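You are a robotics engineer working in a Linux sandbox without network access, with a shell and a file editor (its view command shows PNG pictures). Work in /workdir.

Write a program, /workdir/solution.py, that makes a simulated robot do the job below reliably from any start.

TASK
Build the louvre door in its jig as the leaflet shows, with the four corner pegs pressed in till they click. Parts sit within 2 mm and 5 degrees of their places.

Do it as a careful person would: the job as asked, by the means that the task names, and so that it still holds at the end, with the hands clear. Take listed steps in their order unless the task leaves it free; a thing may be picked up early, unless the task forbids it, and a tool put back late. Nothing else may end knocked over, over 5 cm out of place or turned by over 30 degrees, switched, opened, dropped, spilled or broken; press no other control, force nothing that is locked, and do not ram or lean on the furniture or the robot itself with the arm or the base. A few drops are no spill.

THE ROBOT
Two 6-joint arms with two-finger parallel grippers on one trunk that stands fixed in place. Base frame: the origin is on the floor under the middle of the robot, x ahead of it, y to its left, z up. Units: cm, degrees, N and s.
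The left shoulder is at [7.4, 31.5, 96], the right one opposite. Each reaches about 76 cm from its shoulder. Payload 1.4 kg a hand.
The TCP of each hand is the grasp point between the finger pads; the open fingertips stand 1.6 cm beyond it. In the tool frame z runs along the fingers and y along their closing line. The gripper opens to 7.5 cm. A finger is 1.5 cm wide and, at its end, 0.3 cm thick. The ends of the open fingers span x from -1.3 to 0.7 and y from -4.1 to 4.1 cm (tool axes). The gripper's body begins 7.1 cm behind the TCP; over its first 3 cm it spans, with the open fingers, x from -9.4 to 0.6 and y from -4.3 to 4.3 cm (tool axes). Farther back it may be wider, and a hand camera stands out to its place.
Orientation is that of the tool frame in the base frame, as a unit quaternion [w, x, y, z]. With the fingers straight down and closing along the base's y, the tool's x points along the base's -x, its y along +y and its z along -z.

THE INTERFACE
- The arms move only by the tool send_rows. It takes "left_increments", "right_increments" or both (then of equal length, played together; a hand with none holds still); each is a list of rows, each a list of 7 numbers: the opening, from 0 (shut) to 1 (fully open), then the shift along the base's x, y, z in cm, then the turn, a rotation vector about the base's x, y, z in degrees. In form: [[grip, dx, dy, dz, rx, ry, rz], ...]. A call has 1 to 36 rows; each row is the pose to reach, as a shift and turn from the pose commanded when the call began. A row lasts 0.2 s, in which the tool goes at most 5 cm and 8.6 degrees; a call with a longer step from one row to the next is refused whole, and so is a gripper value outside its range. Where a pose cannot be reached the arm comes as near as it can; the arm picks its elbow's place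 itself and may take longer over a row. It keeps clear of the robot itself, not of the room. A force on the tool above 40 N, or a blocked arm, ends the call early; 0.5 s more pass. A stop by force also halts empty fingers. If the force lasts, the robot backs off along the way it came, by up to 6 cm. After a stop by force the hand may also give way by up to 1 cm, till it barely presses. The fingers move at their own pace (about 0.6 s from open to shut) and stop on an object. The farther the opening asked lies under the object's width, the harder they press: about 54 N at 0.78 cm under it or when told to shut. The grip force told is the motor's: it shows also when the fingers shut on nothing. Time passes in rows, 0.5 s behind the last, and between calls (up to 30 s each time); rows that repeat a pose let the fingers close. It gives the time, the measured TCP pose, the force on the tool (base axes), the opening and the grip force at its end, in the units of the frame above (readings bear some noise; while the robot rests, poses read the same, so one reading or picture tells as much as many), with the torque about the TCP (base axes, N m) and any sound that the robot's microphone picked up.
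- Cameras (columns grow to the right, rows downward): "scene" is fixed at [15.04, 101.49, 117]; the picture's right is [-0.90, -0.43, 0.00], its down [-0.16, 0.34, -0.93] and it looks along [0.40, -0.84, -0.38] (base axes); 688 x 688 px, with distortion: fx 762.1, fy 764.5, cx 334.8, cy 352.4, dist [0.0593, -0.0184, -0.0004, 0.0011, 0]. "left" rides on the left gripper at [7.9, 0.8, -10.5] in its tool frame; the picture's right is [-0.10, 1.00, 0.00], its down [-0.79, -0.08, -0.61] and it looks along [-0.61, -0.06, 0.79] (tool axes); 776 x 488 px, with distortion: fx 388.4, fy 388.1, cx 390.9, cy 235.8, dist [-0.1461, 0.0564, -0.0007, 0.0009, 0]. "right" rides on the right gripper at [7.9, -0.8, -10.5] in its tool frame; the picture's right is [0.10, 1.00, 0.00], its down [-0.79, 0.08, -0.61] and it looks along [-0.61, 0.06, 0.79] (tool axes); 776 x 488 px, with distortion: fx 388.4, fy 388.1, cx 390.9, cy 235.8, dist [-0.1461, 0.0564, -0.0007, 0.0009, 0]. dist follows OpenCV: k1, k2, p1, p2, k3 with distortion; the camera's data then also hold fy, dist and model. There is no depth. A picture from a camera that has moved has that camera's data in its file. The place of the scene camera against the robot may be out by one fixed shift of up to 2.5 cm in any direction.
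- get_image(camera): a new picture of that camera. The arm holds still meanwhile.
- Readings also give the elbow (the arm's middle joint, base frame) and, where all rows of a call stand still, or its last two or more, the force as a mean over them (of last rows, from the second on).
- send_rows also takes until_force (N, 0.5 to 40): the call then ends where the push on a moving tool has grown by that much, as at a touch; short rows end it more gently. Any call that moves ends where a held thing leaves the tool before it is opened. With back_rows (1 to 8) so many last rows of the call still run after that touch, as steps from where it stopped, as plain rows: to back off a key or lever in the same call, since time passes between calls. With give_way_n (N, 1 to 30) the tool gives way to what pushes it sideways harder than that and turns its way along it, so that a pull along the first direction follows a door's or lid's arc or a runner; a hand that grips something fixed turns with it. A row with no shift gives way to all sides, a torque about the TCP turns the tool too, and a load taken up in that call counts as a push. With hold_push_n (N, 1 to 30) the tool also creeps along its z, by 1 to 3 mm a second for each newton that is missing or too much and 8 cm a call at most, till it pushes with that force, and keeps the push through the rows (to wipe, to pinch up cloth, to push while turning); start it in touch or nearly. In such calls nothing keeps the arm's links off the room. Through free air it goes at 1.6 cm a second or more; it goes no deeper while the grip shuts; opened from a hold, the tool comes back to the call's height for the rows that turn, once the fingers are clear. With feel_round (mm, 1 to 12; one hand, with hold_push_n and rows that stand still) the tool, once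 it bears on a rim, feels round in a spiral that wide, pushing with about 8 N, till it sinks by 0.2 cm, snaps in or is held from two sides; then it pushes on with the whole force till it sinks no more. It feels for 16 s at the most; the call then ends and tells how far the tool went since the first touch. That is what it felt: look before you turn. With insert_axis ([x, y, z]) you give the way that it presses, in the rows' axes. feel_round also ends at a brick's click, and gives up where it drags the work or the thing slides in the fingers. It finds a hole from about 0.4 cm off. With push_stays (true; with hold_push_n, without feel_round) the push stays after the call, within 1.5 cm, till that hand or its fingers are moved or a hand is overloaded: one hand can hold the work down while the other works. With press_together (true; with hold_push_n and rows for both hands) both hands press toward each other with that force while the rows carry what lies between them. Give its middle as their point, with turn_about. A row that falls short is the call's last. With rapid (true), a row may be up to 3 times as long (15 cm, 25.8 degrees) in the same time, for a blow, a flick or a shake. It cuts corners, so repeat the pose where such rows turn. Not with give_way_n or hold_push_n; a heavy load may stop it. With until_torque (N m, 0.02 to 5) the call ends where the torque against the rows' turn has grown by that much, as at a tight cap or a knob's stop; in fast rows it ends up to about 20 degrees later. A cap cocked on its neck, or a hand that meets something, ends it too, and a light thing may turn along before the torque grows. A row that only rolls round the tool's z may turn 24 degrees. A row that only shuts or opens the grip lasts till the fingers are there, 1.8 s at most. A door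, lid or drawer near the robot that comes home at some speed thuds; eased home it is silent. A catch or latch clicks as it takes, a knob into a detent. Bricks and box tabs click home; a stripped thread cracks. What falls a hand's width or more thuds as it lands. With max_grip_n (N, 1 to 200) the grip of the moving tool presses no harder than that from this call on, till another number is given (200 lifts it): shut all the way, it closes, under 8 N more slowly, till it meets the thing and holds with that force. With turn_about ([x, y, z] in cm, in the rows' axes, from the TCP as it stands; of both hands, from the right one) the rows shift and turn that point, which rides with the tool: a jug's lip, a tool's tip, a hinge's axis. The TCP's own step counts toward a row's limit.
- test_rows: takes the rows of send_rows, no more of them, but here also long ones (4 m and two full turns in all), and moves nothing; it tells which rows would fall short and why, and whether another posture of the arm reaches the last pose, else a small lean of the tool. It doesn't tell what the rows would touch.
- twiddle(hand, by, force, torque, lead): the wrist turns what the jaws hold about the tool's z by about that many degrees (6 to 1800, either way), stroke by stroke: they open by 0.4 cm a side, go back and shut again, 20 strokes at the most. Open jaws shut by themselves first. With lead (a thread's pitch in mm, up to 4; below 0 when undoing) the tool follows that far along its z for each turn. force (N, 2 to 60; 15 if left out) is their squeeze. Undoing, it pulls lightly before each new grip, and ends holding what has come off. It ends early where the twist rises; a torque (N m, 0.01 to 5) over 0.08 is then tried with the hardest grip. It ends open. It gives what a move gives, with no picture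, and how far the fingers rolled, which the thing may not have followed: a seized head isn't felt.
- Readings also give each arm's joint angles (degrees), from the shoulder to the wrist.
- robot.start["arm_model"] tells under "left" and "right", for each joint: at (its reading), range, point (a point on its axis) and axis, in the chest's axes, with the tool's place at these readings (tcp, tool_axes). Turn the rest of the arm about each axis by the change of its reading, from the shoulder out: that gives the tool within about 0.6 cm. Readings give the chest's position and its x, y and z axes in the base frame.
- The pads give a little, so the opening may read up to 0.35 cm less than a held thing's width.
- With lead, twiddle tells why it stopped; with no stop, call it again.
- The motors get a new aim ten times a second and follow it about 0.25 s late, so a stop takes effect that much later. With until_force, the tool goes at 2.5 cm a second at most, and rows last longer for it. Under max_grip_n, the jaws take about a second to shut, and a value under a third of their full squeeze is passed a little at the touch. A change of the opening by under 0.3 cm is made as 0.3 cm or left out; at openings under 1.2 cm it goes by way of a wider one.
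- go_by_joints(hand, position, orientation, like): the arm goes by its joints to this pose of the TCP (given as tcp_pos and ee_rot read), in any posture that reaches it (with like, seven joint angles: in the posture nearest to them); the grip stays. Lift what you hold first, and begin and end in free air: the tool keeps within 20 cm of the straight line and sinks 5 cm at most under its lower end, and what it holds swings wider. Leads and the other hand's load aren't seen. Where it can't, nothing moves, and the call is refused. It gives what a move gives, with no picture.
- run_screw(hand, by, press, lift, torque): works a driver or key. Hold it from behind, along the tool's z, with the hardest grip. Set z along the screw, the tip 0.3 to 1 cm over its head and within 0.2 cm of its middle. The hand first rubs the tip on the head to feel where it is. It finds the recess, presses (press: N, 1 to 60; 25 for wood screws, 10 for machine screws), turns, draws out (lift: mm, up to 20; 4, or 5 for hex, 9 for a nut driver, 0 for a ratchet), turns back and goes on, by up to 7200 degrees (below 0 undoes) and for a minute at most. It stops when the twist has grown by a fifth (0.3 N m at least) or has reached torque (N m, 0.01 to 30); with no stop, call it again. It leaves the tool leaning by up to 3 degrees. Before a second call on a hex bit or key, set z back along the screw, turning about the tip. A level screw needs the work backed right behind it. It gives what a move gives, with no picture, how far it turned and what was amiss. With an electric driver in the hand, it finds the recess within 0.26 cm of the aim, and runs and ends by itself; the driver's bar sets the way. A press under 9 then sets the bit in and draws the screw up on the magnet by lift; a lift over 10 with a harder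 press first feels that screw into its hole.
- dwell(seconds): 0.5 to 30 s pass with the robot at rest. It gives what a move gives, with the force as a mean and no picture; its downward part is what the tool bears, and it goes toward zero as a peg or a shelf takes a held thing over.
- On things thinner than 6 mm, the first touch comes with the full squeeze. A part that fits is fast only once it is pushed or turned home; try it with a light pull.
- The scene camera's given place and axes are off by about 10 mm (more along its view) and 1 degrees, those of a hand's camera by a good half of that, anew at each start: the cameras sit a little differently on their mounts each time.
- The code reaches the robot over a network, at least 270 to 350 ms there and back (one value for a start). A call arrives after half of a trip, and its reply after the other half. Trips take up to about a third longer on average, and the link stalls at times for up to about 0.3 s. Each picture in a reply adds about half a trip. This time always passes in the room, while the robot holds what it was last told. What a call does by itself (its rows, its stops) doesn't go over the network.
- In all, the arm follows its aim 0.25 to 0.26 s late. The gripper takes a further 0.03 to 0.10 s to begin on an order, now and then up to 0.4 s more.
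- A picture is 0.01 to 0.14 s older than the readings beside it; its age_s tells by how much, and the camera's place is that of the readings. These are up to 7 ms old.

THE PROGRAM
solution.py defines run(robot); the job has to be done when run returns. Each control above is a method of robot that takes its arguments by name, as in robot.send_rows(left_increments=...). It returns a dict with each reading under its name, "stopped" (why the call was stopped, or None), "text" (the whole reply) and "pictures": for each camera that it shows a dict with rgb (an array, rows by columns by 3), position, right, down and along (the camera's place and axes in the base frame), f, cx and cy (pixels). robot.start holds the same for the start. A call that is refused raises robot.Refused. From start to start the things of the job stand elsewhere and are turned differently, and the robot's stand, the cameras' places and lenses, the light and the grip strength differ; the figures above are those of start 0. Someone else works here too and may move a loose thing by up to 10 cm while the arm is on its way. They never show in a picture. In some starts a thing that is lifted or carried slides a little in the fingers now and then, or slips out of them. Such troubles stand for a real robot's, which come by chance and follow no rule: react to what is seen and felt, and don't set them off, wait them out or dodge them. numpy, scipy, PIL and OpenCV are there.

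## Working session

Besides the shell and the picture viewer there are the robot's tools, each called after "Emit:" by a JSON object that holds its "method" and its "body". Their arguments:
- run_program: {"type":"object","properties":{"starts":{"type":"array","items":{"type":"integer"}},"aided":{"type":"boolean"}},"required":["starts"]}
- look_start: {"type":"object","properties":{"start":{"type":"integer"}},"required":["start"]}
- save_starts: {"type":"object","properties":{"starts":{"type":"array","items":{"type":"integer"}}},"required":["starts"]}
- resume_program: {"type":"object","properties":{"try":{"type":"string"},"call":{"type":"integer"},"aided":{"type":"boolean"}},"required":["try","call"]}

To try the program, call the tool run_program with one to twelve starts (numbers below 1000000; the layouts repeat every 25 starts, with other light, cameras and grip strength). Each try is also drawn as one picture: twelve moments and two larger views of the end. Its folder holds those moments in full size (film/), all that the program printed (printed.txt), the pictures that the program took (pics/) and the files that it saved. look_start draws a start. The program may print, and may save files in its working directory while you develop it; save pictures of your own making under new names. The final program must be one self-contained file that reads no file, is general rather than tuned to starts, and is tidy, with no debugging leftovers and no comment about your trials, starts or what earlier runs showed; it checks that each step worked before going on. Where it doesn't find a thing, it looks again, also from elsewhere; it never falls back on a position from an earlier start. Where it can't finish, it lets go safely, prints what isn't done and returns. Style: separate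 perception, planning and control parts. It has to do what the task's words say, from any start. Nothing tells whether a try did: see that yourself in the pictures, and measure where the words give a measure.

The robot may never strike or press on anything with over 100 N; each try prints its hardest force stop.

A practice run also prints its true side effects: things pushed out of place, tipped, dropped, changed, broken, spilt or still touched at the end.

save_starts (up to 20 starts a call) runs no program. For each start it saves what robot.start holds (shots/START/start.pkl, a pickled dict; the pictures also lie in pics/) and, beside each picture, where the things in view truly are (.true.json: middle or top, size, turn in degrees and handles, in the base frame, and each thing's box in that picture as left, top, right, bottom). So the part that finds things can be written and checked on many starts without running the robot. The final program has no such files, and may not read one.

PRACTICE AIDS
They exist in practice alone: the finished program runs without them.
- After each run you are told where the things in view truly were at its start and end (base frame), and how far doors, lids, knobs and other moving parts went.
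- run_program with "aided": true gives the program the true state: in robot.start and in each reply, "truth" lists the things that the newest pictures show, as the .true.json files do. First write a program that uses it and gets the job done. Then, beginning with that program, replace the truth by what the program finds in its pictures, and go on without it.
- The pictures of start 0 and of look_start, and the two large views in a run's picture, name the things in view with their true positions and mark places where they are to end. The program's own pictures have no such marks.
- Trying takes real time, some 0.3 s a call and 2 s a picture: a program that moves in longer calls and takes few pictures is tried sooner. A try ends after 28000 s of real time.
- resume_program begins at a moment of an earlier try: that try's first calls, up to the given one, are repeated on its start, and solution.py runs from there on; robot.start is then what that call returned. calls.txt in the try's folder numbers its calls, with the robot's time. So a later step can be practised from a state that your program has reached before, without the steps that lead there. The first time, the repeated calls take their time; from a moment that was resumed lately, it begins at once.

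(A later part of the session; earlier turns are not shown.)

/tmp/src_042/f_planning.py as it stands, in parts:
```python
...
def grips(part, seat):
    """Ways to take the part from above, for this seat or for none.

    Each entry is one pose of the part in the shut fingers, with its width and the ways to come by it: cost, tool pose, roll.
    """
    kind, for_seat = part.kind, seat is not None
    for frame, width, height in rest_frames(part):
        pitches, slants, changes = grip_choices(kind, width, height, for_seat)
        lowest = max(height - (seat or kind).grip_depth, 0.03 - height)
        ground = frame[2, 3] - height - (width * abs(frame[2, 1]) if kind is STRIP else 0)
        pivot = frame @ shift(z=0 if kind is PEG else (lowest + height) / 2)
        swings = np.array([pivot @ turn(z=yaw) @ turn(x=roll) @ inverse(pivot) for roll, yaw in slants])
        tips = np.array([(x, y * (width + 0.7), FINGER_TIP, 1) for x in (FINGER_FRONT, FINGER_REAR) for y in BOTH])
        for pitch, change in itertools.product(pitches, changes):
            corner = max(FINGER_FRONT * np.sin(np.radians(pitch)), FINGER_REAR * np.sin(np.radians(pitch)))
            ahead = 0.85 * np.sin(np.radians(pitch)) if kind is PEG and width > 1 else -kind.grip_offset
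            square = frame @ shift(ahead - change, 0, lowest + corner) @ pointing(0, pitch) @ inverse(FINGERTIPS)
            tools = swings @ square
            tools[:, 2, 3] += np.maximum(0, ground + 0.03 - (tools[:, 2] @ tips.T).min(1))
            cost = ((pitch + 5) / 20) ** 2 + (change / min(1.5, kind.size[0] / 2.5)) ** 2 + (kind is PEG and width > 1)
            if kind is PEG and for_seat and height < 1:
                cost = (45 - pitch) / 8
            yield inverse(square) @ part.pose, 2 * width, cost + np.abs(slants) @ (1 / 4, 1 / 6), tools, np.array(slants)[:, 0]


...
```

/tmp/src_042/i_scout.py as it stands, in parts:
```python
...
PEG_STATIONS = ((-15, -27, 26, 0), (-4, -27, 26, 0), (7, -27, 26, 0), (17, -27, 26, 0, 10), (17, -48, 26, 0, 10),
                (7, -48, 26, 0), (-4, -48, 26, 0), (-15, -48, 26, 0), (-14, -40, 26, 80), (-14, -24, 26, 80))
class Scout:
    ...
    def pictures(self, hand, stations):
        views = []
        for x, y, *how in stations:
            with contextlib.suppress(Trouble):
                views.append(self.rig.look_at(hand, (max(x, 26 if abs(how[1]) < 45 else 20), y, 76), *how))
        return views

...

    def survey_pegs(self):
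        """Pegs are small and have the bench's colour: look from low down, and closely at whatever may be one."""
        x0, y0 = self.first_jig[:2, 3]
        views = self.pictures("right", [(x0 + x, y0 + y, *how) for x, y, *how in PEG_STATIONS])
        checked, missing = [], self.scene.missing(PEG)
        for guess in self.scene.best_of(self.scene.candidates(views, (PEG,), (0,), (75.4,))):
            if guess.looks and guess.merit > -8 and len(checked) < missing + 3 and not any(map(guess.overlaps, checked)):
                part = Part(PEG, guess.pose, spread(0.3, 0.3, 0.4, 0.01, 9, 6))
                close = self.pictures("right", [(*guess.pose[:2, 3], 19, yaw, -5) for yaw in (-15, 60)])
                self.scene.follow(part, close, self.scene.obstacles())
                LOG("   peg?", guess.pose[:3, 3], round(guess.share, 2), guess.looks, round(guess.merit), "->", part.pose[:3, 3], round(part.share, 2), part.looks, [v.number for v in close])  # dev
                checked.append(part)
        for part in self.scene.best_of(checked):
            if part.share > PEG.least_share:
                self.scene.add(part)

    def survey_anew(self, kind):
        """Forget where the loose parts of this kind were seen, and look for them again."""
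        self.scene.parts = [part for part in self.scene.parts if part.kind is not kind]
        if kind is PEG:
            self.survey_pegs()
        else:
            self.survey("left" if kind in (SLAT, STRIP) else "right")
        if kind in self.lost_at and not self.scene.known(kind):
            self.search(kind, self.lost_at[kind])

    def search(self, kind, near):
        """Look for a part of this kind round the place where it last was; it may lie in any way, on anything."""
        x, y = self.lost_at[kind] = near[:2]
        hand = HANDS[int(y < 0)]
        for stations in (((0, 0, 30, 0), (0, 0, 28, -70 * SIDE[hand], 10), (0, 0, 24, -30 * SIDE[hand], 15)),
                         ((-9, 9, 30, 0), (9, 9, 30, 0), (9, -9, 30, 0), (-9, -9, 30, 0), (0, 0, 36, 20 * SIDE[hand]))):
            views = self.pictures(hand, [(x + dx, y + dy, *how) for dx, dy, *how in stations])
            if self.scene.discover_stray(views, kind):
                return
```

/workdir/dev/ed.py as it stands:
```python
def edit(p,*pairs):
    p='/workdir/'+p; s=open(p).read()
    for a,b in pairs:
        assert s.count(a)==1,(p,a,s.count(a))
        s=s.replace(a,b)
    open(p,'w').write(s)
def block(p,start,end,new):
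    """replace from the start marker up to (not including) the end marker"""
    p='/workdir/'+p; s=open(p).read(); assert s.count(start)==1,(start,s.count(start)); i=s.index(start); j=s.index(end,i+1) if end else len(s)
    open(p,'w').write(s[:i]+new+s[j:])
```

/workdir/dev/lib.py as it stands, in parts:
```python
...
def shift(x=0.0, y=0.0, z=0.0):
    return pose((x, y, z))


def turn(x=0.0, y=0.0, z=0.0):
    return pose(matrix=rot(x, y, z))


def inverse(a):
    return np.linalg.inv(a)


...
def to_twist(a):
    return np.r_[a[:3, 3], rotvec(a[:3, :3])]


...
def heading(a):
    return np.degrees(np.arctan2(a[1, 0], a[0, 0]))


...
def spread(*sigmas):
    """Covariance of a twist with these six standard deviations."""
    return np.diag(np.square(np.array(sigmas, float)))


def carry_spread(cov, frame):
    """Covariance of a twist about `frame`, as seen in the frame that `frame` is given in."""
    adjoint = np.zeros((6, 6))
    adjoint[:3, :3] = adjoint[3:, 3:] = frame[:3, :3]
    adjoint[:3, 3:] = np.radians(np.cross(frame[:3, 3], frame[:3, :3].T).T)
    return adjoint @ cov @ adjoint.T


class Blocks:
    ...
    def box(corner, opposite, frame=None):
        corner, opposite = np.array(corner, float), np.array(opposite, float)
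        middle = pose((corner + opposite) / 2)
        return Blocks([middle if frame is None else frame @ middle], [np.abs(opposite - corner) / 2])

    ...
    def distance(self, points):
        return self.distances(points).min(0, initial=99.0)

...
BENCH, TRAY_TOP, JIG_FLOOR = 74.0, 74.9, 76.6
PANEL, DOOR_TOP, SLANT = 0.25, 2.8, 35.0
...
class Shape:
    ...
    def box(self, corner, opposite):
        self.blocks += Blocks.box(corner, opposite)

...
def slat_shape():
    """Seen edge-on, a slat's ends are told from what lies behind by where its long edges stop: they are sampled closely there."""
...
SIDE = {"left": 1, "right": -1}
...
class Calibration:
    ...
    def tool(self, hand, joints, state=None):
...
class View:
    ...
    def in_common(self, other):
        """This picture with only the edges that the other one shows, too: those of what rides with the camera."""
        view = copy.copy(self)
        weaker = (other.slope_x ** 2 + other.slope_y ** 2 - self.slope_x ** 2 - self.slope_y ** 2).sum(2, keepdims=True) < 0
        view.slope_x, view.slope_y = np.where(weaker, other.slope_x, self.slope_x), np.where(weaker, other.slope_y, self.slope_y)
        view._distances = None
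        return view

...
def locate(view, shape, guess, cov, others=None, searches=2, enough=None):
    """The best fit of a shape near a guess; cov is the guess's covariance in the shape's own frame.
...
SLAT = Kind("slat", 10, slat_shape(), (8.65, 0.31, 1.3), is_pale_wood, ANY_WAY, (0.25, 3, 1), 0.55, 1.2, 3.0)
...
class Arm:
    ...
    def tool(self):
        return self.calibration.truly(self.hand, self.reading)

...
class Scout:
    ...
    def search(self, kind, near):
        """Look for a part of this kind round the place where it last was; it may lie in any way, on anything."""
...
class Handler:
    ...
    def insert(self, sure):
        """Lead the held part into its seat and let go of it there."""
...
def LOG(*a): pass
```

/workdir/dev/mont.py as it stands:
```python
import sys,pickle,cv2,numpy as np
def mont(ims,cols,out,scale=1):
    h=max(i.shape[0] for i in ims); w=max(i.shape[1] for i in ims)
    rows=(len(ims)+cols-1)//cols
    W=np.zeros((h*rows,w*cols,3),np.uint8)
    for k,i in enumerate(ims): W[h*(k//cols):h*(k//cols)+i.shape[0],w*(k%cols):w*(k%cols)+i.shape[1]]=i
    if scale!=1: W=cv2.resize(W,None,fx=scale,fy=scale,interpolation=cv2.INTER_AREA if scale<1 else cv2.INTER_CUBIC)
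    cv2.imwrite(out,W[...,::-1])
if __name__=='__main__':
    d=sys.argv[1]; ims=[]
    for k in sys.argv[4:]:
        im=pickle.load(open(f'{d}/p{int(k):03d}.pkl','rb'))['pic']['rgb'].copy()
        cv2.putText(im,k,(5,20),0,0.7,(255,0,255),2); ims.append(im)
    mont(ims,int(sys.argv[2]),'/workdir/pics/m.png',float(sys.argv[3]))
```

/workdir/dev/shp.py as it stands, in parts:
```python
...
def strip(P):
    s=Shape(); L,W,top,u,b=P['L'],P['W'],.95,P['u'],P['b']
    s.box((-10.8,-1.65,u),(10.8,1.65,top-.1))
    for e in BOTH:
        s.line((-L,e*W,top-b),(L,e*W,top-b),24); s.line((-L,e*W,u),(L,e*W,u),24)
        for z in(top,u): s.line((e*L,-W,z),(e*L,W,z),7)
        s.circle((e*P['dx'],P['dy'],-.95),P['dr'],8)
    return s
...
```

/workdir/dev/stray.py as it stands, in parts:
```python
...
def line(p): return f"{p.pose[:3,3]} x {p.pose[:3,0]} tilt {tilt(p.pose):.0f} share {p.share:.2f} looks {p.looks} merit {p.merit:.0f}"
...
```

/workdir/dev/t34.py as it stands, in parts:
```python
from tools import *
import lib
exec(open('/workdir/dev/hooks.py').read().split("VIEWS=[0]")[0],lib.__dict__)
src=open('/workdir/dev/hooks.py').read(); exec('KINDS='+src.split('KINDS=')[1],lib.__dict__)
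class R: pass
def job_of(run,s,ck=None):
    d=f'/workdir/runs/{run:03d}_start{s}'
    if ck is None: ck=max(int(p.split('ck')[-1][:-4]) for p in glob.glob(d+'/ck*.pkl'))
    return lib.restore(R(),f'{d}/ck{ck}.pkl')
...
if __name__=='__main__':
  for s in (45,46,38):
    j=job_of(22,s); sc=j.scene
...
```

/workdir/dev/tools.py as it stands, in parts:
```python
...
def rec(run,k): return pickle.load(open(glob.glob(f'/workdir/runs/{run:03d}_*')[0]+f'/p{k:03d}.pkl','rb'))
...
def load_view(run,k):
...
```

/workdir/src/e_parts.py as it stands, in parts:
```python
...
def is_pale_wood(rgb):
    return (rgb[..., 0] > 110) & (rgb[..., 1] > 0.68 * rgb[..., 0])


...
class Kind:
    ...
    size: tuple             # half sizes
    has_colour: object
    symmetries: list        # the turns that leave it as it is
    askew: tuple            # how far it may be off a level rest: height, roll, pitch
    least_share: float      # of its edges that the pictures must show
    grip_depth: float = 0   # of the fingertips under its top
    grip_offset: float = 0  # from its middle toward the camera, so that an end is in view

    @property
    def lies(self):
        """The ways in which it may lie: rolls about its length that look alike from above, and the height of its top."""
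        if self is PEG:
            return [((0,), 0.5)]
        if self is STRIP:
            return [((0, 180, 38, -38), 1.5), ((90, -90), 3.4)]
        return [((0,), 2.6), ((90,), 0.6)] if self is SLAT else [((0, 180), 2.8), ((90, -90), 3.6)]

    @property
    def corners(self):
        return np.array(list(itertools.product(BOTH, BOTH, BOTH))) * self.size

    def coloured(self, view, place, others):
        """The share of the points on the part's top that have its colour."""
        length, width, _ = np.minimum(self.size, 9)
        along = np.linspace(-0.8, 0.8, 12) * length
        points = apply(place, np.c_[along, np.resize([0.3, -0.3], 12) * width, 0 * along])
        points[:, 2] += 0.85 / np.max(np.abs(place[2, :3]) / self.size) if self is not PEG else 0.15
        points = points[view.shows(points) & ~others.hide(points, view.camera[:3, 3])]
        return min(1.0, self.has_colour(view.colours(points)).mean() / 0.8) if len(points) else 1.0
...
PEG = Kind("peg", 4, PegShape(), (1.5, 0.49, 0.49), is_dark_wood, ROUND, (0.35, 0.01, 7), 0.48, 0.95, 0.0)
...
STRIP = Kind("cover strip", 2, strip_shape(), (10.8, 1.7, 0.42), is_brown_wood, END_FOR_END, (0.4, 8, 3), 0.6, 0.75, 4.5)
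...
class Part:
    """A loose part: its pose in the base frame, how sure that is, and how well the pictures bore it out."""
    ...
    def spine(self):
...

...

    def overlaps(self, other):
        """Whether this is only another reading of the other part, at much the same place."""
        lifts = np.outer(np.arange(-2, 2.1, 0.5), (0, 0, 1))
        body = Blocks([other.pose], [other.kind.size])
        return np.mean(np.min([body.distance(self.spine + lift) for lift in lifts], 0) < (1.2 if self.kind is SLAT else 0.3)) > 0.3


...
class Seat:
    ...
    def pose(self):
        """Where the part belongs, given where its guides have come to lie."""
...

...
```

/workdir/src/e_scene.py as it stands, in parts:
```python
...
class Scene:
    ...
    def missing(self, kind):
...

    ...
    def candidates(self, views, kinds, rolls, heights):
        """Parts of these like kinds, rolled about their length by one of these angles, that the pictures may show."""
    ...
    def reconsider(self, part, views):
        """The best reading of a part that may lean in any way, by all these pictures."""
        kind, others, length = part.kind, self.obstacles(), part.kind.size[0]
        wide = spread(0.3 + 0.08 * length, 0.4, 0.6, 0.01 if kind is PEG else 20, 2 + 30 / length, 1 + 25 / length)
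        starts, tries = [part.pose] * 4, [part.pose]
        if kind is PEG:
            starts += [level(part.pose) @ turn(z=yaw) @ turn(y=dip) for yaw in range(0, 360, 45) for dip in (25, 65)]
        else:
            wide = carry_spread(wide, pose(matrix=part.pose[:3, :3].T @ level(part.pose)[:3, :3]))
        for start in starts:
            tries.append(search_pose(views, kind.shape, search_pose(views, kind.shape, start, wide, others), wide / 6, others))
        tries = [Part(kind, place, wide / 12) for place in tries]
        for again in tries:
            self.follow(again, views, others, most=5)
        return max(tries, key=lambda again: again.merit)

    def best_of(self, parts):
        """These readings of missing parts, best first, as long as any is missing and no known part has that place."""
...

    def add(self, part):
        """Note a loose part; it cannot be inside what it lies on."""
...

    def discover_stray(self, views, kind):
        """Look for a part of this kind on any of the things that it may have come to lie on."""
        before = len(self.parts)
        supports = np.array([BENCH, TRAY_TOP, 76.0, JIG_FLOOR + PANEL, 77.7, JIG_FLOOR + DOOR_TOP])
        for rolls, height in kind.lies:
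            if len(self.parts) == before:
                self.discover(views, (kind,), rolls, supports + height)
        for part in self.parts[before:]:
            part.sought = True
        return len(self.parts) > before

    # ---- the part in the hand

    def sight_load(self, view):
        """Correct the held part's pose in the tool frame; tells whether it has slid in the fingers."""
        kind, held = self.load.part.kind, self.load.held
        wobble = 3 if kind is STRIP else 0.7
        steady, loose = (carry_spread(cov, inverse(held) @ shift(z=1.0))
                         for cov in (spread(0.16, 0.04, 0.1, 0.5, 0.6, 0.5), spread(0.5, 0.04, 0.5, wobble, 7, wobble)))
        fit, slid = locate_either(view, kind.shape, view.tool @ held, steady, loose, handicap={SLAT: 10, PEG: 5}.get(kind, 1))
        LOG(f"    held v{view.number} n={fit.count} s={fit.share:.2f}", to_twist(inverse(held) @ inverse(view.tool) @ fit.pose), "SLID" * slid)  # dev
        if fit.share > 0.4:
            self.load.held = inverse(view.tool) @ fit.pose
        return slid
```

View /tmp/a.png

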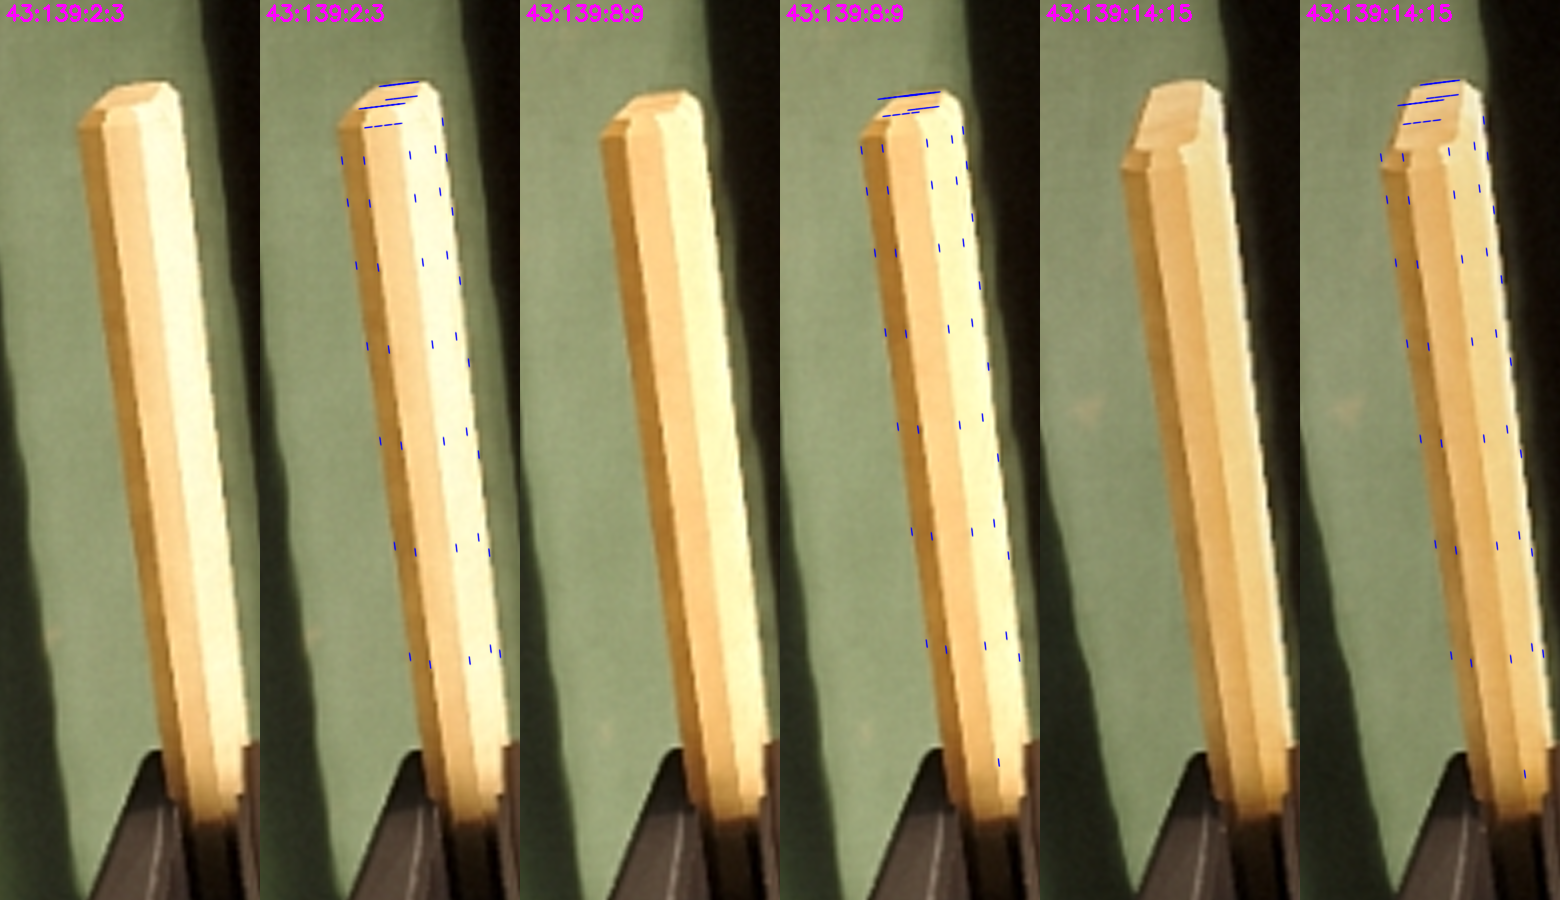

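```bash
cd /workdir && sed -n 85,144p src/a_geometry.py; sed -n 60,120p dev/tools.py | grep -n "def load_view" -A14
```

```text
    """The same place and heading, lying flat."""
    return pose((a[0, 3], a[1, 3], a[2, 3] if z is None else z), rot(z=heading(a)))


def spread(*sigmas):
    """Covariance of a twist with these six standard deviations."""
    return np.diag(np.square(np.array(sigmas, float)))


def carry_spread(cov, frame):
    """Covariance of a twist about `frame`, as seen in the frame that `frame` is given in."""
    adjoint = np.zeros((6, 6))
    adjoint[:3, :3] = adjoint[3:, 3:] = frame[:3, :3]
    adjoint[:3, 3:] = np.radians(np.cross(frame[:3, 3], frame[:3, :3].T).T)
    return adjoint @ cov @ adjoint.T


class Blocks:
    """A set of boxes, each with a pose of its middle and its half sizes."""

    def __init__(self, poses=(), halves=()):
        self.poses = np.array(poses, float).reshape(-1, 4, 4)
        self.halves = np.array(halves, float).reshape(-1, 3)

    @staticmethod
    def box(corner, opposite, frame=None):
        corner, opposite = np.array(corner, float), np.array(opposite, float)
        middle = pose((corner + opposite) / 2)
        return Blocks([middle if frame is None else frame @ middle], [np.abs(opposite - corner) / 2])

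    def __add__(self, other):
        return Blocks(np.concatenate([self.poses, other.poses]), np.concatenate([self.halves, other.halves]))

    def moved(self, a):
        return Blocks(a @ self.poses, self.halves)

    def local(self, points):
        return (points[None] - self.poses[:, None, :3, 3]) @ self.poses[:, :3, :3]

    def near(self, point, radius):
        keep = self.distances(np.array([point]))[:, 0] < radius
        return Blocks(self.poses[keep], self.halves[keep])

    def distances(self, points):
        """Signed distance of each point from each box."""
        over = np.abs(self.local(points)) - self.halves[:, None]
        return np.linalg.norm(np.maximum(over, 0), axis=2) + np.minimum(over.max(2), 0)

    def distance(self, points):
        return self.distances(points).min(0, initial=99.0)

    def hide(self, points, eye, slack=0.03):
        """Which points cannot be seen from the eye."""
        start = self.local(points)
        way = self.local(np.array([eye])) - start
        way[np.abs(way) < 1e-9] = 1e-9
        half = self.halves[:, None] - slack
        one, two = (-half - start) / way, (half - start) / way
        enter, leave = np.minimum(one, two).max(2), np.maximum(one, two).min(2)
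        return ((enter < leave) & (leave > 0) & (enter < 1)).any(0)
24:def load_view(run,k):
25-    d=pickle.load(open(rundir(run)+f'/v{k:03d}.pkl','rb')); p=dict(d['pic']); p['rgb']=cv2.imdecode(p.pop('png'),1)
26-    v=View(p,d['tool'],d['mount'],d['opening'],d['hand'],d['reading']); v.rec=d; v.number=k; return v
27-def save(name,ims,cols=2):
28-    h=max(i.shape[0] for i in ims); w=max(i.shape[1] for i in ims); rows=-(-len(ims)//cols); out=np.zeros((rows*h,cols*w,3),np.uint8)
29-    for k,i in enumerate(ims): out[k//cols*h:k//cols*h+i.shape[0],k%cols*w:k%cols*w+i.shape[1]]=i
30-    cv2.imwrite(name,out[...,::-1])
```

```bash
cd /workdir/dev && cat > t76.py <<'EOF'
from t34 import *
import re,os
def heldviews(run,s):
    cur=None
    for l in open(f'/workdir/runs/{run:03d}_start{s}/log.txt'):
        if '] == ' in l: cur=l.split('== ')[1]; first=True
        if ' held v' in l and cur.startswith('slat') and first: first=False; yield int(re.search(r'held v(\d+)',l).group(1))
new=lib.slat_shape(); new.box((-8.74,-0.25,-0.3),(8.74,0.25,0.3))
for run,s in [(43,139),(42,140),(42,153)]:
  for k in heldviews(run,s):
    v=load_view((run,s),k); b=load_view((run,s),k-1); held=v.rec['load']; v=v.in_common(b)
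    steady, loose = (carry_spread(cov, inverse(held) @ shift(z=1.0)) for cov in (spread(0.16, 0.04, 0.1, 0.5, 0.6, 0.5), spread(0.5, 0.04, 0.5, .7, 7, .7)))
    out=f'{run}:{s}:{k}'
    for sh in (SLAT.shape,new):
        n,f=(locate(v,sh,v.tool@held,c,None,enough=0.55) for c in (steady,loose))
        tn,tf=(to_twist(inverse(v.tool@held)@x.pose)[[0,2,4]] for x in (n,f))
        out+=f' | {n.count} {n.share:.2f} {tn} {f.count} {f.share:.2f} g{f.merit-n.merit:.0f} {tf}'
    print(out)
EOF
python3 t76.py
```

```text
43:139:2 | 34 0.56 [ 0.   -0.01 -0.02] 42 0.69 g13 [0.06 0.18 2.76] | 30 0.60 [ 0.12 -0.    0.02] 28 0.57 g-3 [ 0.11 -0.02  0.31]
43:139:8 | 36 0.59 [-0.   -0.01  0.19] 49 0.80 g21 [ 0.04 -0.01  3.  ] | 29 0.59 [ 0.01 -0.02  0.01] 41 0.84 g19 [ 0.02 -0.01  4.  ]
43:139:14 | 45 0.73 [ 0.03 -0.01 -0.  ] 52 0.85 g12 [-0.01 -0.36 -3.18] | 39 0.80 [-0.12 -0.01 -0.04] 52 0.91 g16 [-0.01 -0.32 -2.79]
43:139:20 | 39 0.64 [ 0.04 -0.03  0.01] 47 0.77 g13 [0.09 0.08 2.82] | 36 0.73 [ 0.15 -0.03  0.11] 35 0.71 g-2 [ 0.12 -0.04  1.42]
43:139:26 | 34 0.56 [ 0.1  -0.    0.16] 45 0.74 g18 [0.05 0.11 2.73] | 30 0.61 [ 0.11 -0.01  0.05] 34 0.69 g6 [0.07 0.   1.38]
43:139:32 | 36 0.59 [-0.06 -0.    0.03] 44 0.72 g13 [-0.    0.17  2.71] | 30 0.61 [ 0.06 -0.01  0.01] 29 0.59 g-2 [ 0.04 -0.01  0.54]
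43:139:38 | 37 0.60 [ 0.02 -0.    0.38] 45 0.74 g13 [-0.04  0.06  3.22] | 32 0.64 [ 0.04 -0.02  0.05] 36 0.73 g7 [-0.01 -0.03  1.97]
43:139:44 | 37 0.61 [-0.05 -0.    0.44] 49 0.80 g19 [-0.11  0.06  3.24] | 32 0.67 [-0.04 -0.03  0.05] 41 0.84 g14 [-0.1  -0.04  2.42]
42:140:134 | 48 0.74 [ 0.1  -0.02  0.07] 58 0.85 g14 [0.16 0.12 3.52] | 39 0.74 [ 0.1  -0.02  0.05] 54 0.87 g19 [ 0.08 -0.22  0.01]
42:140:140 | 52 0.79 [ 0.06 -0.    0.08] 59 0.84 g9 [ 0.19 -0.48 -4.26] | 44 0.81 [ 0.06 -0.    0.02] 45 0.83 g2 [ 0.03 -0.02  0.81]
42:140:146 | 51 0.77 [ 0.13 -0.02  0.11] 60 0.85 g11 [ 0.23 -0.16  1.13] | 45 0.83 [ 0.13 -0.02  0.09] 51 0.86 g7 [ 0.25 -0.23  0.2 ]
42:140:152 | 46 0.70 [ 0.12  0.02 -0.27] 45 0.67 g-2 [ 0.23  0.41 -2.74] | 46 0.74 [ 0.12  0.02 -0.26] 46 0.73 g-1 [ 0.16  0.63 -0.61]
42:140:158 | 40 0.61 [-0.11 -0.01 -0.38] 51 0.76 g17 [ 0.31  0.12 -5.52] | 42 0.67 [ 0.1  -0.01 -0.53] 46 0.72 g6 [ 0.12  0.41 -3.17]
42:140:165 | 48 0.72 [-0.04  0.06  0.63] 49 0.73 g2 [ 0.2   0.05 -2.43] | 43 0.78 [ 0.11  0.03 -0.07] 49 0.78 g5 [ 0.28 -0.19 -4.71]
42:140:171 | 45 0.67 [0.25 0.05 0.12] 48 0.73 g5 [0.35 0.8  3.36] | 44 0.70 [ 0.08  0.03 -0.29] 44 0.69 g-1 [ 0.5   0.16 -2.97]
42:140:177 | 49 0.74 [-0.07 -0.03  0.06] 50 0.71 g-1 [-0.05 -0.49 -1.45] | 49 0.79 [-0.07 -0.03  0.16] 48 0.83 g1 [ 0.15 -0.21  1.46]
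42:140:183 | 42 0.64 [0.06 0.01 0.3 ] 51 0.77 g14 [0.12 0.82 0.78] | 34 0.63 [ 0.07 -0.01  0.03] 41 0.76 g11 [ 0.31  0.13 -5.72]
42:140:189 | 43 0.65 [0.17 0.04 0.04] 46 0.71 g5 [0.28 0.99 3.44] | 39 0.71 [ 0.19  0.04 -0.06] 48 0.76 g10 [ 0.37  0.5  -1.19]
42:140:195 | 53 0.78 [-0.1  -0.03 -0.35] 54 0.79 g2 [ 0.04 -0.27 -0.75] | 50 0.78 [-0.01 -0.03 -0.23] 52 0.79 g2 [ 0.04 -0.29 -0.63]
42:153:144 | 36 0.60 [-0.17  0.02 -0.48] 50 0.79 g21 [-0.2   0.16 -3.42] | 32 0.63 [-0.28  0.01 -0.04] 39 0.76 g11 [-0.23  0.13 -2.54]
42:153:150 | 44 0.71 [-0.1   0.02 -0.4 ] 45 0.74 g2 [-0.17  0.28 -4.07] | 43 0.74 [-0.1   0.02 -0.41] 42 0.74 g-1 [-0.1   0.01 -0.89]
42:153:156 | 42 0.70 [ 0.   -0.01  0.11] 47 0.78 g8 [-0.06  0.2  -2.97] | 40 0.71 [ 0.   -0.01  0.07] 39 0.70 g-2 [ 0.   -0.02  0.1 ]
42:153:162 | 35 0.58 [-0.15 -0.01  0.08] 43 0.70 g12 [-0.22  0.19 -4.01] | 35 0.62 [-0.15 -0.01  0.08] 34 0.69 g3 [-0.26  0.06 -2.2 ]
42:153:168 | 41 0.68 [-0.02 -0.01 -0.03] 46 0.77 g8 [-0.11  0.25 -4.42] | 40 0.71 [-0.02 -0.01 -0.02] 35 0.73 g-3 [-0.21  0.05 -0.09]
42:153:174 | 38 0.62 [-0.03  0.    0.01] 45 0.74 g11 [-0.12  0.31 -3.9 ] | 37 0.66 [-0.03  0.    0.01] 35 0.71 g1 [-0.17  0.11 -1.11]
42:153:180 | 41 0.67 [-0.18 -0.   -0.09] 46 0.75 g8 [-0.25  0.22 -3.92] | 32 0.65 [-0.22 -0.   -0.09] 34 0.69 g3 [-0.28  0.12 -2.37]
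42:153:186 | 38 0.61 [-0.05  0.01  0.28] 46 0.75 g13 [-0.    0.23  3.36] | 36 0.62 [-0.06  0.01  0.37] 38 0.78 g9 [0.02 0.14 2.04]
42:153:192 | 42 0.69 [-0.02 -0.02 -0.11] 47 0.76 g7 [0.06 0.14 4.52] | 40 0.70 [-0.01 -0.02 -0.08] 38 0.78 g2 [0.13 0.07 1.82]
42:153:198 | 42 0.81 [-0.29 -0.06 -0.01] 35 0.73 g-9 [-0.27 -0.08 -1.53] | 42 0.86 [-0.29 -0.06 -0.01] 39 0.81 g-4 [-0.3  -0.06  0.58]
```

```bash
cd /workdir && python3 - <<'EOF'
import glob,re
for d in sorted(glob.glob('runs/03[4-9]*')+glob.glob('runs/04[0-2]*')):
    cur=None;prev=''
    try: L=list(open(d+'/log.txt'))
    except: continue
    for i,l in enumerate(L):
        if '] == ' in l: cur=l.split('== ')[1][:16]; first=True
        if ' held v' in l:
            if 'SLID' in l and first and 'cover' not in cur:
                dep=next((x.split('DEPTH')[1].strip() for x in L[i:i+16] if 'DEPTH' in x),'')
                print(d[5:],cur,re.sub(' +',' ',L[i-1].split('either')[1].strip()),'|',dep[-12:])
            first=False
EOF
```

```text
034_start108 slat 7 left cost 41 0.67 52 0.83 gain 16 [-0.28 0.01 0.31 0.42 -5.26 0.41] | 
034_start113 far left peg rig 18 0.60 18 1.00 gain 7 [-0.17 -0.01 -0.17 0. -2.87 0.06] | 
034_start113 near right peg r 11 0.65 18 1.00 gain 11 [-0.42 0. -0.25 -0. -1.85 -0.17] | 
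034_start113 slat 10 left cos 39 0.64 50 0.81 gain 17 [-0.38 0. -0.6 -0.15 5.16 0.32] | 
034_start113 slat 8 left cost 36 0.56 48 0.69 gain 16 [ 0.07 -0.02 -0.56 -0.59 -10.01 0.32] | 
034_start114 left stile right 46 0.60 68 0.88 gain 35 [-0.02 -0.01 -0.34 -0.18 3.71 -0.07] | 
034_start114 slat 4 left cost 38 0.62 49 0.78 gain 16 [ 0.08 0.01 0.07 -0.18 5.05 0.41] | 
034_start114 slat 7 left cost 34 0.57 45 0.74 gain 17 [ 0.04 0.01 0.38 -0.12 5.28 0.05] | 
034_start114 slat 7 left cost 34 0.57 46 0.75 gain 19 [ 0.04 -0.02 0.32 -0.47 5.05 0.33] | 
035_start84 slat 4 left cost 41 0.59 60 0.79 gain 27 [-0.43 0.02 0.07 0.05 4.26 -0.2 ] |  4 0.45 0.54
036_start126 far rail right c 38 0.51 78 0.94 gain 59 [-0.12 0.03 -0.49 -0. 5.08 0.25] | 
036_start126 far rail left co 27 0.84 31 0.91 gain 5 [-0.16 0.02 -0.26 -0. 2.38 0.14] | ail 0.0 0.09
036_start126 near rail right  46 0.57 74 0.93 gain 45 [ 0.07 -0.05 -0.28 0.05 3.28 -0.59] | il 0.15 0.24
036_start126 slat 10 left cos 41 0.61 51 0.77 gain 17 [-0.08 0.02 0.11 0.27 -3.86 0.17] | 0 -0.0 -0.04
036_start126 slat 4 left cost 49 0.73 62 0.89 gain 19 [-0.21 0. -0.23 0.06 -2.75 0.13] |  -0.14 -0.13
036_start126 slat 5 left cost 41 0.60 56 0.69 gain 16 [-0.35 0.01 -0.81 0.21 3.06 0.14] | 5 -0.02 -0.1
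036_start126 slat 6 left cost 44 0.66 56 0.86 gain 20 [-0.22 0.04 0.54 0.26 -5.73 0.22] |  6 1.06 1.19
036_start127 slat 2 left cost 30 0.49 45 0.71 gain 23 [-0.16 0. 0.07 0.39 -3.86 0.18] |  2 0.02 0.18
036_start127 slat 6 left cost 35 0.57 50 0.79 gain 23 [ 0.37 0. -0.31 -0.05 -1.29 0.08] |  -0.29 -0.13
036_start131 far right peg ri 13 0.72 18 1.00 gain 8 [ 0.12 -0. -0.34 0.01 0.38 0.06] | 
036_start131 slat 3 left cost 38 0.61 48 0.77 gain 16 [ 0.09 -0.03 0.17 -0.35 4.62 0.51] |  3 0.23 0.33
036_start131 slat 5 left cost 42 0.68 60 0.87 gain 25 [ 0.37 0.02 -0.31 0.64 2.73 0.36] |  5 0.14 0.09
036_start131 slat 9 left cost 32 0.51 45 0.71 gain 21 [-0.06 -0.03 0.07 -0.08 4.61 0.5 ] | 9 -0.02 0.02
038_start129 far left peg rig 13 0.76 18 1.00 gain 7 [-0.15 0.01 -0.43 -0.02 -1.96 0.23] | 
040_start129 near right peg r 19 0.66 28 0.97 gain 14 [ 0.01 -0.55 -0.27 -1.75 -0.58 -0.17] | 
040_start129 near right peg r 13 0.65 20 1.00 gain 11 [ 0.15 0. -0.14 0.01 -4.56 -0.01] |  -0.13 -0.24
041_start132 far rail left co 25 0.89 29 1.00 gain 6 [ 0.04 -0. -0.28 -0. 3.82 -0.07] | il 0.21 0.08
041_start135 right stile left 40 0.78 45 0.87 gain 7 [ 0.15 0. -0.31 -0.06 2.21 -0.05] | le 0.06 0.01
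041_start135 near right peg r 15 0.75 20 1.00 gain 8 [-0.24 0. 0.39 0.01 -4. 0.01] | 
041_start135 slat 3 left cost 33 0.54 42 0.69 gain 14 [ 0.06 -0.02 -0.23 -0.71 0.06 0.18] |  -0.28 -0.17
041_start135 slat 4 left cost 36 0.59 47 0.75 gain 16 [-0.13 0.01 0.22 -0.12 -5.07 0.36] |  4 0.94 1.04
041_start135 slat 9 left cost 29 0.48 40 0.66 gain 17 [-0.3 0. 0.42 0.46 -4.62 0.01] |  9 1.05 1.18
041_start136 slat 4 left cost 38 0.62 49 0.77 gain 16 [-0.3 -0.01 0.11 -0.46 -4.88 0.33] | 4 -0.06 0.03
041_start138 left stile left  37 0.84 41 0.89 gain 5 [ 0.1 0.01 -0.19 -0.16 1.96 0.27] | ile 0.13 0.1
041_start138 near rail right  25 0.78 31 0.94 gain 9 [ 0.04 -0.02 -0.34 0.08 3.13 0.02] | l 0.03 -0.03
042_start139 far rail right c 31 0.46 44 0.72 gain 24 [-0.01 0.01 -0.39 -0. -4.42 -0.05] | il 0.02 0.11
042_start139 near rail right  34 0.85 39 0.97 gain 8 [-0. 0.04 0.35 -0.12 1.85 -0.27] | il 1.12 1.22
042_start139 near right peg r 18 0.82 28 0.82 gain 9 [ 0.09 0. 0.36 0.01 -8.62 -0.08] | 
042_start139 slat 3 left cost 41 0.67 54 0.84 gain 19 [ 0.18 0.01 -0.19 -0.01 1.84 0.29] |  3 1.95 2.14
042_start139 slat 4 left cost 39 0.63 49 0.80 gain 17 [ 0.32 0.01 0.66 -0.14 -2.41 0.08] |  4 0.11 0.25
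042_start139 slat 5 left cost 38 0.63 48 0.79 gain 15 [-0.17 0. -0.06 -0.3 3.65 0.26] |  5 -0.02 0.1
042_start139 slat 6 left cost 34 0.56 45 0.73 gain 17 [-0.02 -0.01 0.1 0.02 2.83 0.14] |  6 0.01 0.11
042_start140 slat 4 left cost 38 0.57 50 0.76 gain 20 [ 0.05 -0.08 1.13 -0.86 4.32 0.19] |  4 1.31 1.57
042_start153 slat 10 left cos 37 0.62 50 0.79 gain 19 [-0.2 0.01 0.15 0.13 -3.41 0.24] | 0 0.01 -0.14
042_start158 left stile left  26 0.72 28 0.85 gain 5 [-0.01 0. 0.24 -0.09 -3.38 0.02] | le 0.15 0.08
042_start158 slat 7 left cost 36 0.59 47 0.76 gain 17 [-0.06 0.01 0.04 0. -2.17 0.29] | 7 -0.1 -0.09
```

```bash
cd /workdir && cat > /tmp/e.py <<'EOF'
import sys; sys.path.insert(0,'/workdir/dev')
from ed import *
edit('src/e_scene.py',
('handicap={SLAT: 10, PEG: 5}','handicap={SLAT: 25, PEG: 5}'),
('''        else:
            wide = carry_spread(wide,''','''        else:
            starts += [part.pose @ turn(x=roll) for roll in (40, -40)]
            wide = carry_spread(wide,'''),
('''        return max(tries, key=lambda again: again.merit)
''','''        return max(tries, key=lambda again: again.merit - 1000 * (np.median(others.distance(again.spine)) < -0.25))
'''))
block('src/e_scene.py','    def discover_stray(','    # ---- the part in the hand','''    def strays(self, views, kind):
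        """Readings of a part of this kind that may have come to lie in any way and on anything."""
        guesses, readings = [], []
        for rolls, heights in kind.lies:
            guesses += self.candidates(views, (kind,), rolls, heights)
        for guess in itertools.islice(self.best_of(guesses), 8):
            readings.append(self.reconsider(guess, views))
        return readings

''')
block('src/e_parts.py','    @property\n    def lies(','    @property\n    def corners(','''    @property
    def lies(self):
        """The ways in which it may lie: rolls about its length that look alike from above, and the heights of its top."""
        supports = np.array([BENCH, TRAY_TOP, 76.0, JIG_FLOOR + PANEL, 77.7, JIG_FLOOR + DOOR_TOP])
        if self is PEG:
            return [((0,), supports + 0.5)]
        if self is SLAT:
            return [((0,), (77.7,)), ((90,), supports + 0.6)]
        if self is STRIP:
            return [((0, 180, 38, -38), supports + 1.5), ((90, -90), supports + 3.4)]
        return [((0, 180), supports + 2.8), ((90, -90), supports + 3.6)]

''')
edit('src/e_parts.py',
('return (rgb[..., 0] > 110) & (rgb[..., 1] > 0.68 * rgb[..., 0])','return (rgb[..., 0] > 110) & (rgb[..., 1] > 0.68 * rgb[..., 0]) & (rgb[..., 1] < 1.04 * rgb[..., 0])'))
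block('src/i_scout.py','    def survey_pegs(','    def survey_anew(','''    def survey_pegs(self):
        """Pegs are small and have the bench's colour: look from low down."""
        x0, y0 = self.first_jig[:2, 3]
        views = self.pictures("right", [(x0 + x, y0 + y, *how) for x, y, *how in PEG_STATIONS])
        self.confirm("right", PEG, self.scene.candidates(views, (PEG,), (0,), (75.4,)))

    def confirm(self, hand, kind, guesses):
        """Look closely at the likeliest of these readings of missing parts; notes and gives those that are borne out."""
        scene, checked, found = self.scene, [], []
        for guess in scene.best_of(guesses):
            if sum(part.share > 0.72 for part in checked) >= scene.missing(kind) or len(checked) >= scene.missing(kind) + 4:
                break
            if guess.looks and guess.merit > -8 and not any(map(guess.overlaps, checked)):
                across = heading(guess.pose) % 180 - 90
                stations = [(19, yaw * SIDE[hand], -5) for yaw in (15, -60)] if kind is PEG else \\
                    [(27, across + yaw, pitch) for yaw, pitch in ((25, -10), (-25, 10))]
                close = self.pictures(hand, [(*guess.pose[:2, 3], *how) for how in stations])
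                checked.append(scene.reconsider(guess, close))
                LOG("   close", kind.name, guess.pose[:3, 3], round(guess.share, 2), round(guess.merit), "->", checked[-1].pose[:3, 3], checked[-1].pose[:3, 0], round(checked[-1].share, 2), round(checked[-1].merit), [v.number for v in close])  # dev
        for part in scene.best_of(checked):
            if part.share > kind.least_share:
                scene.add(part)
                found.append(part)
        return found

''')
edit('src/i_scout.py',
('''            if self.scene.discover_stray(views, kind):
                return
''','''            if found := self.confirm(hand, kind, self.scene.strays(views, kind)):
                for part in found:
                    part.sought = True
                return
'''))
EOF
python3 /tmp/e.py && dev/build.sh && cd dev && python3 - <<'EOF'
import re
s=open('stray.py').read()
s=s[:s.index("    supports =")]+'''    parts=sc.strays(views,kind)
    print(c,kind.name,'missing',sc.missing(kind),[v.number for v in views],len(parts),f'{time.time()-t:.0f}s')
    for p in sorted(parts,key=lambda p:-p.merit)[:5]: print('    ',line(p),flush=True)
'''
open('stray.py','w').write(s)
EOF
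(python3 stray.py 0 1 2 3 4 5 6 > /tmp/o1 2>&1 &) ; timeout 570 python3 stray.py 7 8 9 10 11 12 13 14 > /tmp/o2 2>&1; sleep 5; cat /tmp/o1 /tmp/o2
```

```text
(42, 158, 812) slat missing 1 [182, 183, 184] 8 30s
     [26.88 36.09 76.12] x [ 0.14  0.99 -0.1 ] tilt 86 share 0.78 looks 3 merit 260
     [26.88 36.09 76.12] x [ 0.14  0.99 -0.1 ] tilt 86 share 0.78 looks 3 merit 260
     [26.88 36.09 76.12] x [ 0.14  0.99 -0.1 ] tilt 86 share 0.78 looks 3 merit 259
     [26.87 36.09 76.14] x [ 0.14  0.99 -0.09] tilt 87 share 0.78 looks 3 merit 259
     [26.88 36.09 76.12] x [ 0.14  0.99 -0.1 ] tilt 86 share 0.78 looks 3 merit 259
(42, 158, 899) slat missing 2 [206, 207, 208] 8 17s
     [31.87 33.75 76.18] x [-0.7   0.71 -0.04] tilt 91 share 0.74 looks 3 merit 107
     [49.28 13.35 78.59] x [ 0.03  1.   -0.02] tilt 146 share 0.76 looks 3 merit 90
     [37.77 43.79 76.25] x [ 0.98  0.22 -0.02] tilt 60 share 0.64 looks 1 merit 56
     [ 61.03 -13.93  77.14] x [-0.77  0.61  0.18] tilt 38 share 0.87 looks 1 merit 56
     [33.93 47.54 78.13] x [ 0.98  0.21 -0.03] tilt 89 share 0.67 looks 1 merit 38
(42, 158, 559) slat missing 1 [126, 127, 128] 8 19s
     [25.61 39.72 77.21] x [-0.12  0.99  0.01] tilt 0 share 0.87 looks 3 merit 337
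     [32.46 27.2  79.38] x [ 1.   -0.03 -0.03] tilt 11 share 0.60 looks 3 merit 78
     [35.94 41.56 75.05] x [-0.13  0.99  0.01] tilt 96 share 0.63 looks 3 merit 61
     [49.18 13.6  79.55] x [-0.09  0.99  0.08] tilt 81 share 0.58 looks 1 merit 44
     [28.13 51.43 80.55] x [ 0.99  0.13 -0.02] tilt 97 share 0.53 looks 2 merit 41
(42, 139, 1327) cover strip missing 1 [331, 332, 333] 8 25s
     [39.99 35.26 76.44] x [ 1.   -0.02 -0.01] tilt 32 share 0.91 looks 3 merit 99
     [40.01 35.26 76.45] x [-1.    0.02  0.01] tilt 32 share 0.90 looks 3 merit 98
     [40.   35.23 76.6 ] x [ 1.   -0.02 -0.02] tilt 148 share 0.74 looks 3 merit 76
     [40.96 33.82 75.83] x [ 1.   -0.01 -0.  ] tilt 10 share 0.63 looks 3 merit 43
     [39.99 33.87 76.59] x [ 1.   -0.    0.03] tilt 99 share 0.59 looks 3 merit 39
(42, 140, 495) peg missing 1 [118, 119, 120] 8 15s
     [ 67.55 -31.98  74.48] x [-0.11  0.99 -0.03] tilt 1 share 0.76 looks 3 merit 65
     [ 67.74 -31.96  74.37] x [-0.08  1.   -0.04] tilt 31 share 0.75 looks 3 merit 60
     [ 69.65 -22.44  80.38] x [ 0.3  -0.94 -0.15] tilt 9 share 0.77 looks 2 merit 40
     [ 68.12 -31.91  74.06] x [ 0.11  0.98 -0.18] tilt 14 share 0.70 looks 3 merit 40
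     [ 53.92 -43.21  79.27] x [-0.12 -0.07 -0.99] tilt 83 share 0.83 looks 1 merit 17
(42, 157, 417) peg missing 1 [105, 106, 107] 8 14s
     [ 30.59 -24.91  75.47] x [-0.01 -0.02 -1.  ] tilt 89 share 0.74 looks 3 merit 97
     [ 34.99 -30.43  75.46] x [-0.33  0.94 -0.06] tilt 3 share 0.87 looks 3 merit 88
     [26.02  0.26 74.02] x [-0.01  1.   -0.  ] tilt 0 share 0.59 looks 2 merit 19
     [26.02  0.25 74.03] x [-0.    1.   -0.03] tilt 2 share 0.55 looks 2 merit 14
     [ 27.   -43.26  74.01] x [0. 1. 0.] tilt 0 share 0.66 looks 0 merit 7
(42, 157, 494) peg missing 1 [124, 125, 126] 8 15s
     [ 26.95 -37.82  74.11] x [ 0.16 -0.69 -0.71] tilt 46 share 0.54 looks 1 merit 8
     [28.53  3.9  77.71] x [0.93 0.3  0.2 ] tilt 12 share 0.62 looks 0 merit 7
     [ 26.9  -37.88  74.15] x [ 0.13 -0.71 -0.69] tilt 44 share 0.53 looks 1 merit 7
     [ 27.13 -49.26  74.1 ] x [-0.01  1.    0.06] tilt 3 share 0.52 looks 1 merit 7
     [ 26.55 -30.24  74.01] x [0. 1. 0.] tilt 0 share 0.51 looks 0 merit 4
(36, 127, 1108) slat missing 0 [254, 255, 256] 0 0s
(36, 127, 1162) slat missing 0 [268, 269, 270] 0 0s
(34, 108, 444) peg missing 1 [101, 102, 103] 8 15s
     [38.01 12.15 77.52] x [-0.52  0.86 -0.02] tilt 1 share 0.93 looks 3 merit 130
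     [54.08 -6.17 79.68] x [ 0.09  1.   -0.03] tilt 2 share 0.93 looks 1 merit 25
     [54.09 -6.17 79.67] x [ 0.1   0.99 -0.04] tilt 2 share 0.93 looks 1 merit 24
     [45.41 35.76 74.51] x [ 0.21  0.94 -0.27] tilt 18 share 0.64 looks 2 merit 19
     [47.27 35.55 76.15] x [-0.05  1.    0.01] tilt 1 share 0.67 looks 2 merit 17
(34, 84, 658) slat missing 1 [142, 143, 144] 8 25s
     [48.96  2.21 78.62] x [ 0.14  0.98 -0.15] tilt 88 share 0.75 looks 3 merit 229
     [48.95  2.22 78.63] x [ 0.14  0.98 -0.15] tilt 88 share 0.75 looks 3 merit 228
     [48.96  2.22 78.63] x [ 0.14  0.98 -0.15] tilt 88 share 0.75 looks 3 merit 228
     [48.96  2.22 78.63] x [ 0.14  0.98 -0.15] tilt 88 share 0.75 looks 3 merit 227
     [48.96  2.22 78.63] x [ 0.14  0.98 -0.15] tilt 88 share 0.75 looks 3 merit 227
(29, 76, 998) cover strip missing 1 [206, 207, 208] 8 37s
     [47.   62.62 75.91] x [ 1. -0. -0.] tilt 93 share 0.79 looks 3 merit 131
     [47.02 62.66 75.84] x [ 1.   -0.    0.01] tilt 86 share 0.81 looks 3 merit 129
     [47.   62.62 75.91] x [ 1. -0. -0.] tilt 94 share 0.77 looks 3 merit 126
     [46.9  62.75 75.04] x [-1.    0.02  0.03] tilt 71 share 0.68 looks 3 merit 70
     [40.33 63.74 79.11] x [-1.    0.01  0.04] tilt 77 share 0.56 looks 2 merit 37
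```

```bash
cd /workdir && cat > /tmp/e.py <<'EOF'
import sys; sys.path.insert(0,'/workdir/dev')
from ed import *
edit('src/e_scene.py',
('''        return max(tries, key=lambda again: again.merit - 1000 * (np.median(others.distance(again.spine)) < -0.25))
''','''        return max((again for again in tries if again.rests_on(others)), key=lambda again: again.merit, default=Part(kind, part.pose, wide))
'''),
('''        for guess in itertools.islice(self.best_of(guesses), 8):
            readings.append(self.reconsider(guess, views))
''','''        for guess in self.best_of(guesses):
            if len(readings) < 8 and not any(part.share > 0.72 and guess.overlaps(part) for part in readings):
                readings.append(self.reconsider(guess, views))
'''))
edit('src/e_parts.py',
('''    def overlaps(self, other):
''','''    def rests_on(self, solids):
        """Whether it is neither within these solids nor up in the air."""
        gaps = solids.distance(self.spine)
        return np.median(gaps) > -0.25 and (gaps.min() < max(self.kind.size[1:]) + 0.7 or self.spine[:, 2].min() < 77.2)

    def overlaps(self, other):
'''))
edit('src/i_scout.py',
('''            if part.share > kind.least_share:
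''','''            if part.share > kind.least_share + 0.1 * (kind is not PEG):
'''),
('''            if sum(part.share > 0.72 for part in checked) >= scene.missing(kind) or len(checked) >= scene.missing(kind) + 4:
''','''            sure = sum(part.share > 0.72 and part.looks > 1 for part in checked)
            if sure >= scene.missing(kind) or len(checked) >= scene.missing(kind) + 4:
'''))
edit('src/f_planning.py',
('''            cost = ((pitch + 5) / 20) ** 2 + (change / min(1.5, kind.size[0] / 2.5)) ** 2 + (kind is PEG and width > 1)
''','''            cost = ((pitch + 5) / 20) ** 2 + (change / min(1.5, kind.size[0] / 2.5)) ** 2
            if kind is PEG and width > 1:  # taken by its ends, a peg that leans on something tips up
                cost += 1 + (part.pose[2, 0] / 0.09) ** 2
'''))
EOF
python3 /tmp/e.py && dev/build.sh && cd dev && cat t61.py | head -30; (timeout 550 python3 t61.py 42 > /tmp/o1 2>&1 &); timeout 550 python3 t61.py 41 > /tmp/o2 2>&1; sleep 20; cat /tmp/o1 /tmp/o2 | cut -c1-200
```

```text
from t34 import *
import time,re
for a in sys.argv[1:]:
  for d in sorted(glob.glob(f'/workdir/runs/{a}*')):
    r,s=map(int,re.findall(r'\d+',d)[-2:]); ck=min(int(p.split('ck')[-1][:-4]) for p in glob.glob(d+'/ck*.pkl'))
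    j=job_of(r,s,ck); sc=j.scene; sc.steps=leaflet_steps(); sc.parts=[]; t=time.time()
    n=0
    while pickle.load(open(f'{d}/v{n:03d}.pkl','rb'))['call']<=ck: n+=1
    for hand,views in (('right',[load_view((r,s),k) for k in range(n-12,n-4)]),('left',[load_view((r,s),k) for k in range(n-4,n)])):
        for kinds,rolls,heights in LAID_OUT[hand]: sc.discover(views,kinds,rolls,heights)
    sl=sorted(sc.known(SLAT),key=lambda p:p.pose[0,3])
    print(r,s,round(time.time()-t),{k.name[:7]:[round(p.share,2) for p in sc.known(k)] for k in (LEFT_STILE,RIGHT_STILE,RAIL,TRAY,STRIP)}.values(),len(sl),np.diff([p.pose[0,3] for p in sl]).round(1),round(min(p.share for p in sl),2),'tilt',round(max(tilt(p.pose) for p in sl)),flush=True)

     [35.13  0.24 77.67] x [ 0.86 -0.52  0.03] tilt 10 share 0.94 looks 3 merit 118
     [35.13  0.23 77.65] x [-0.86  0.51 -0.03] tilt 2 share 0.94 looks 3 merit 118
     [28.74 -7.41 79.15] x [-1.    0.01 -0.01] tilt 1 share 0.86 looks 2 merit 37
     [29.14 -8.45 78.17] x [ 0.95 -0.23 -0.23] tilt 16 share 0.72 looks 2 merit 26
     [48.87 32.66 76.44] x [ 0.1   0.98 -0.16] tilt 9 share 0.89 looks 1 merit 14
```

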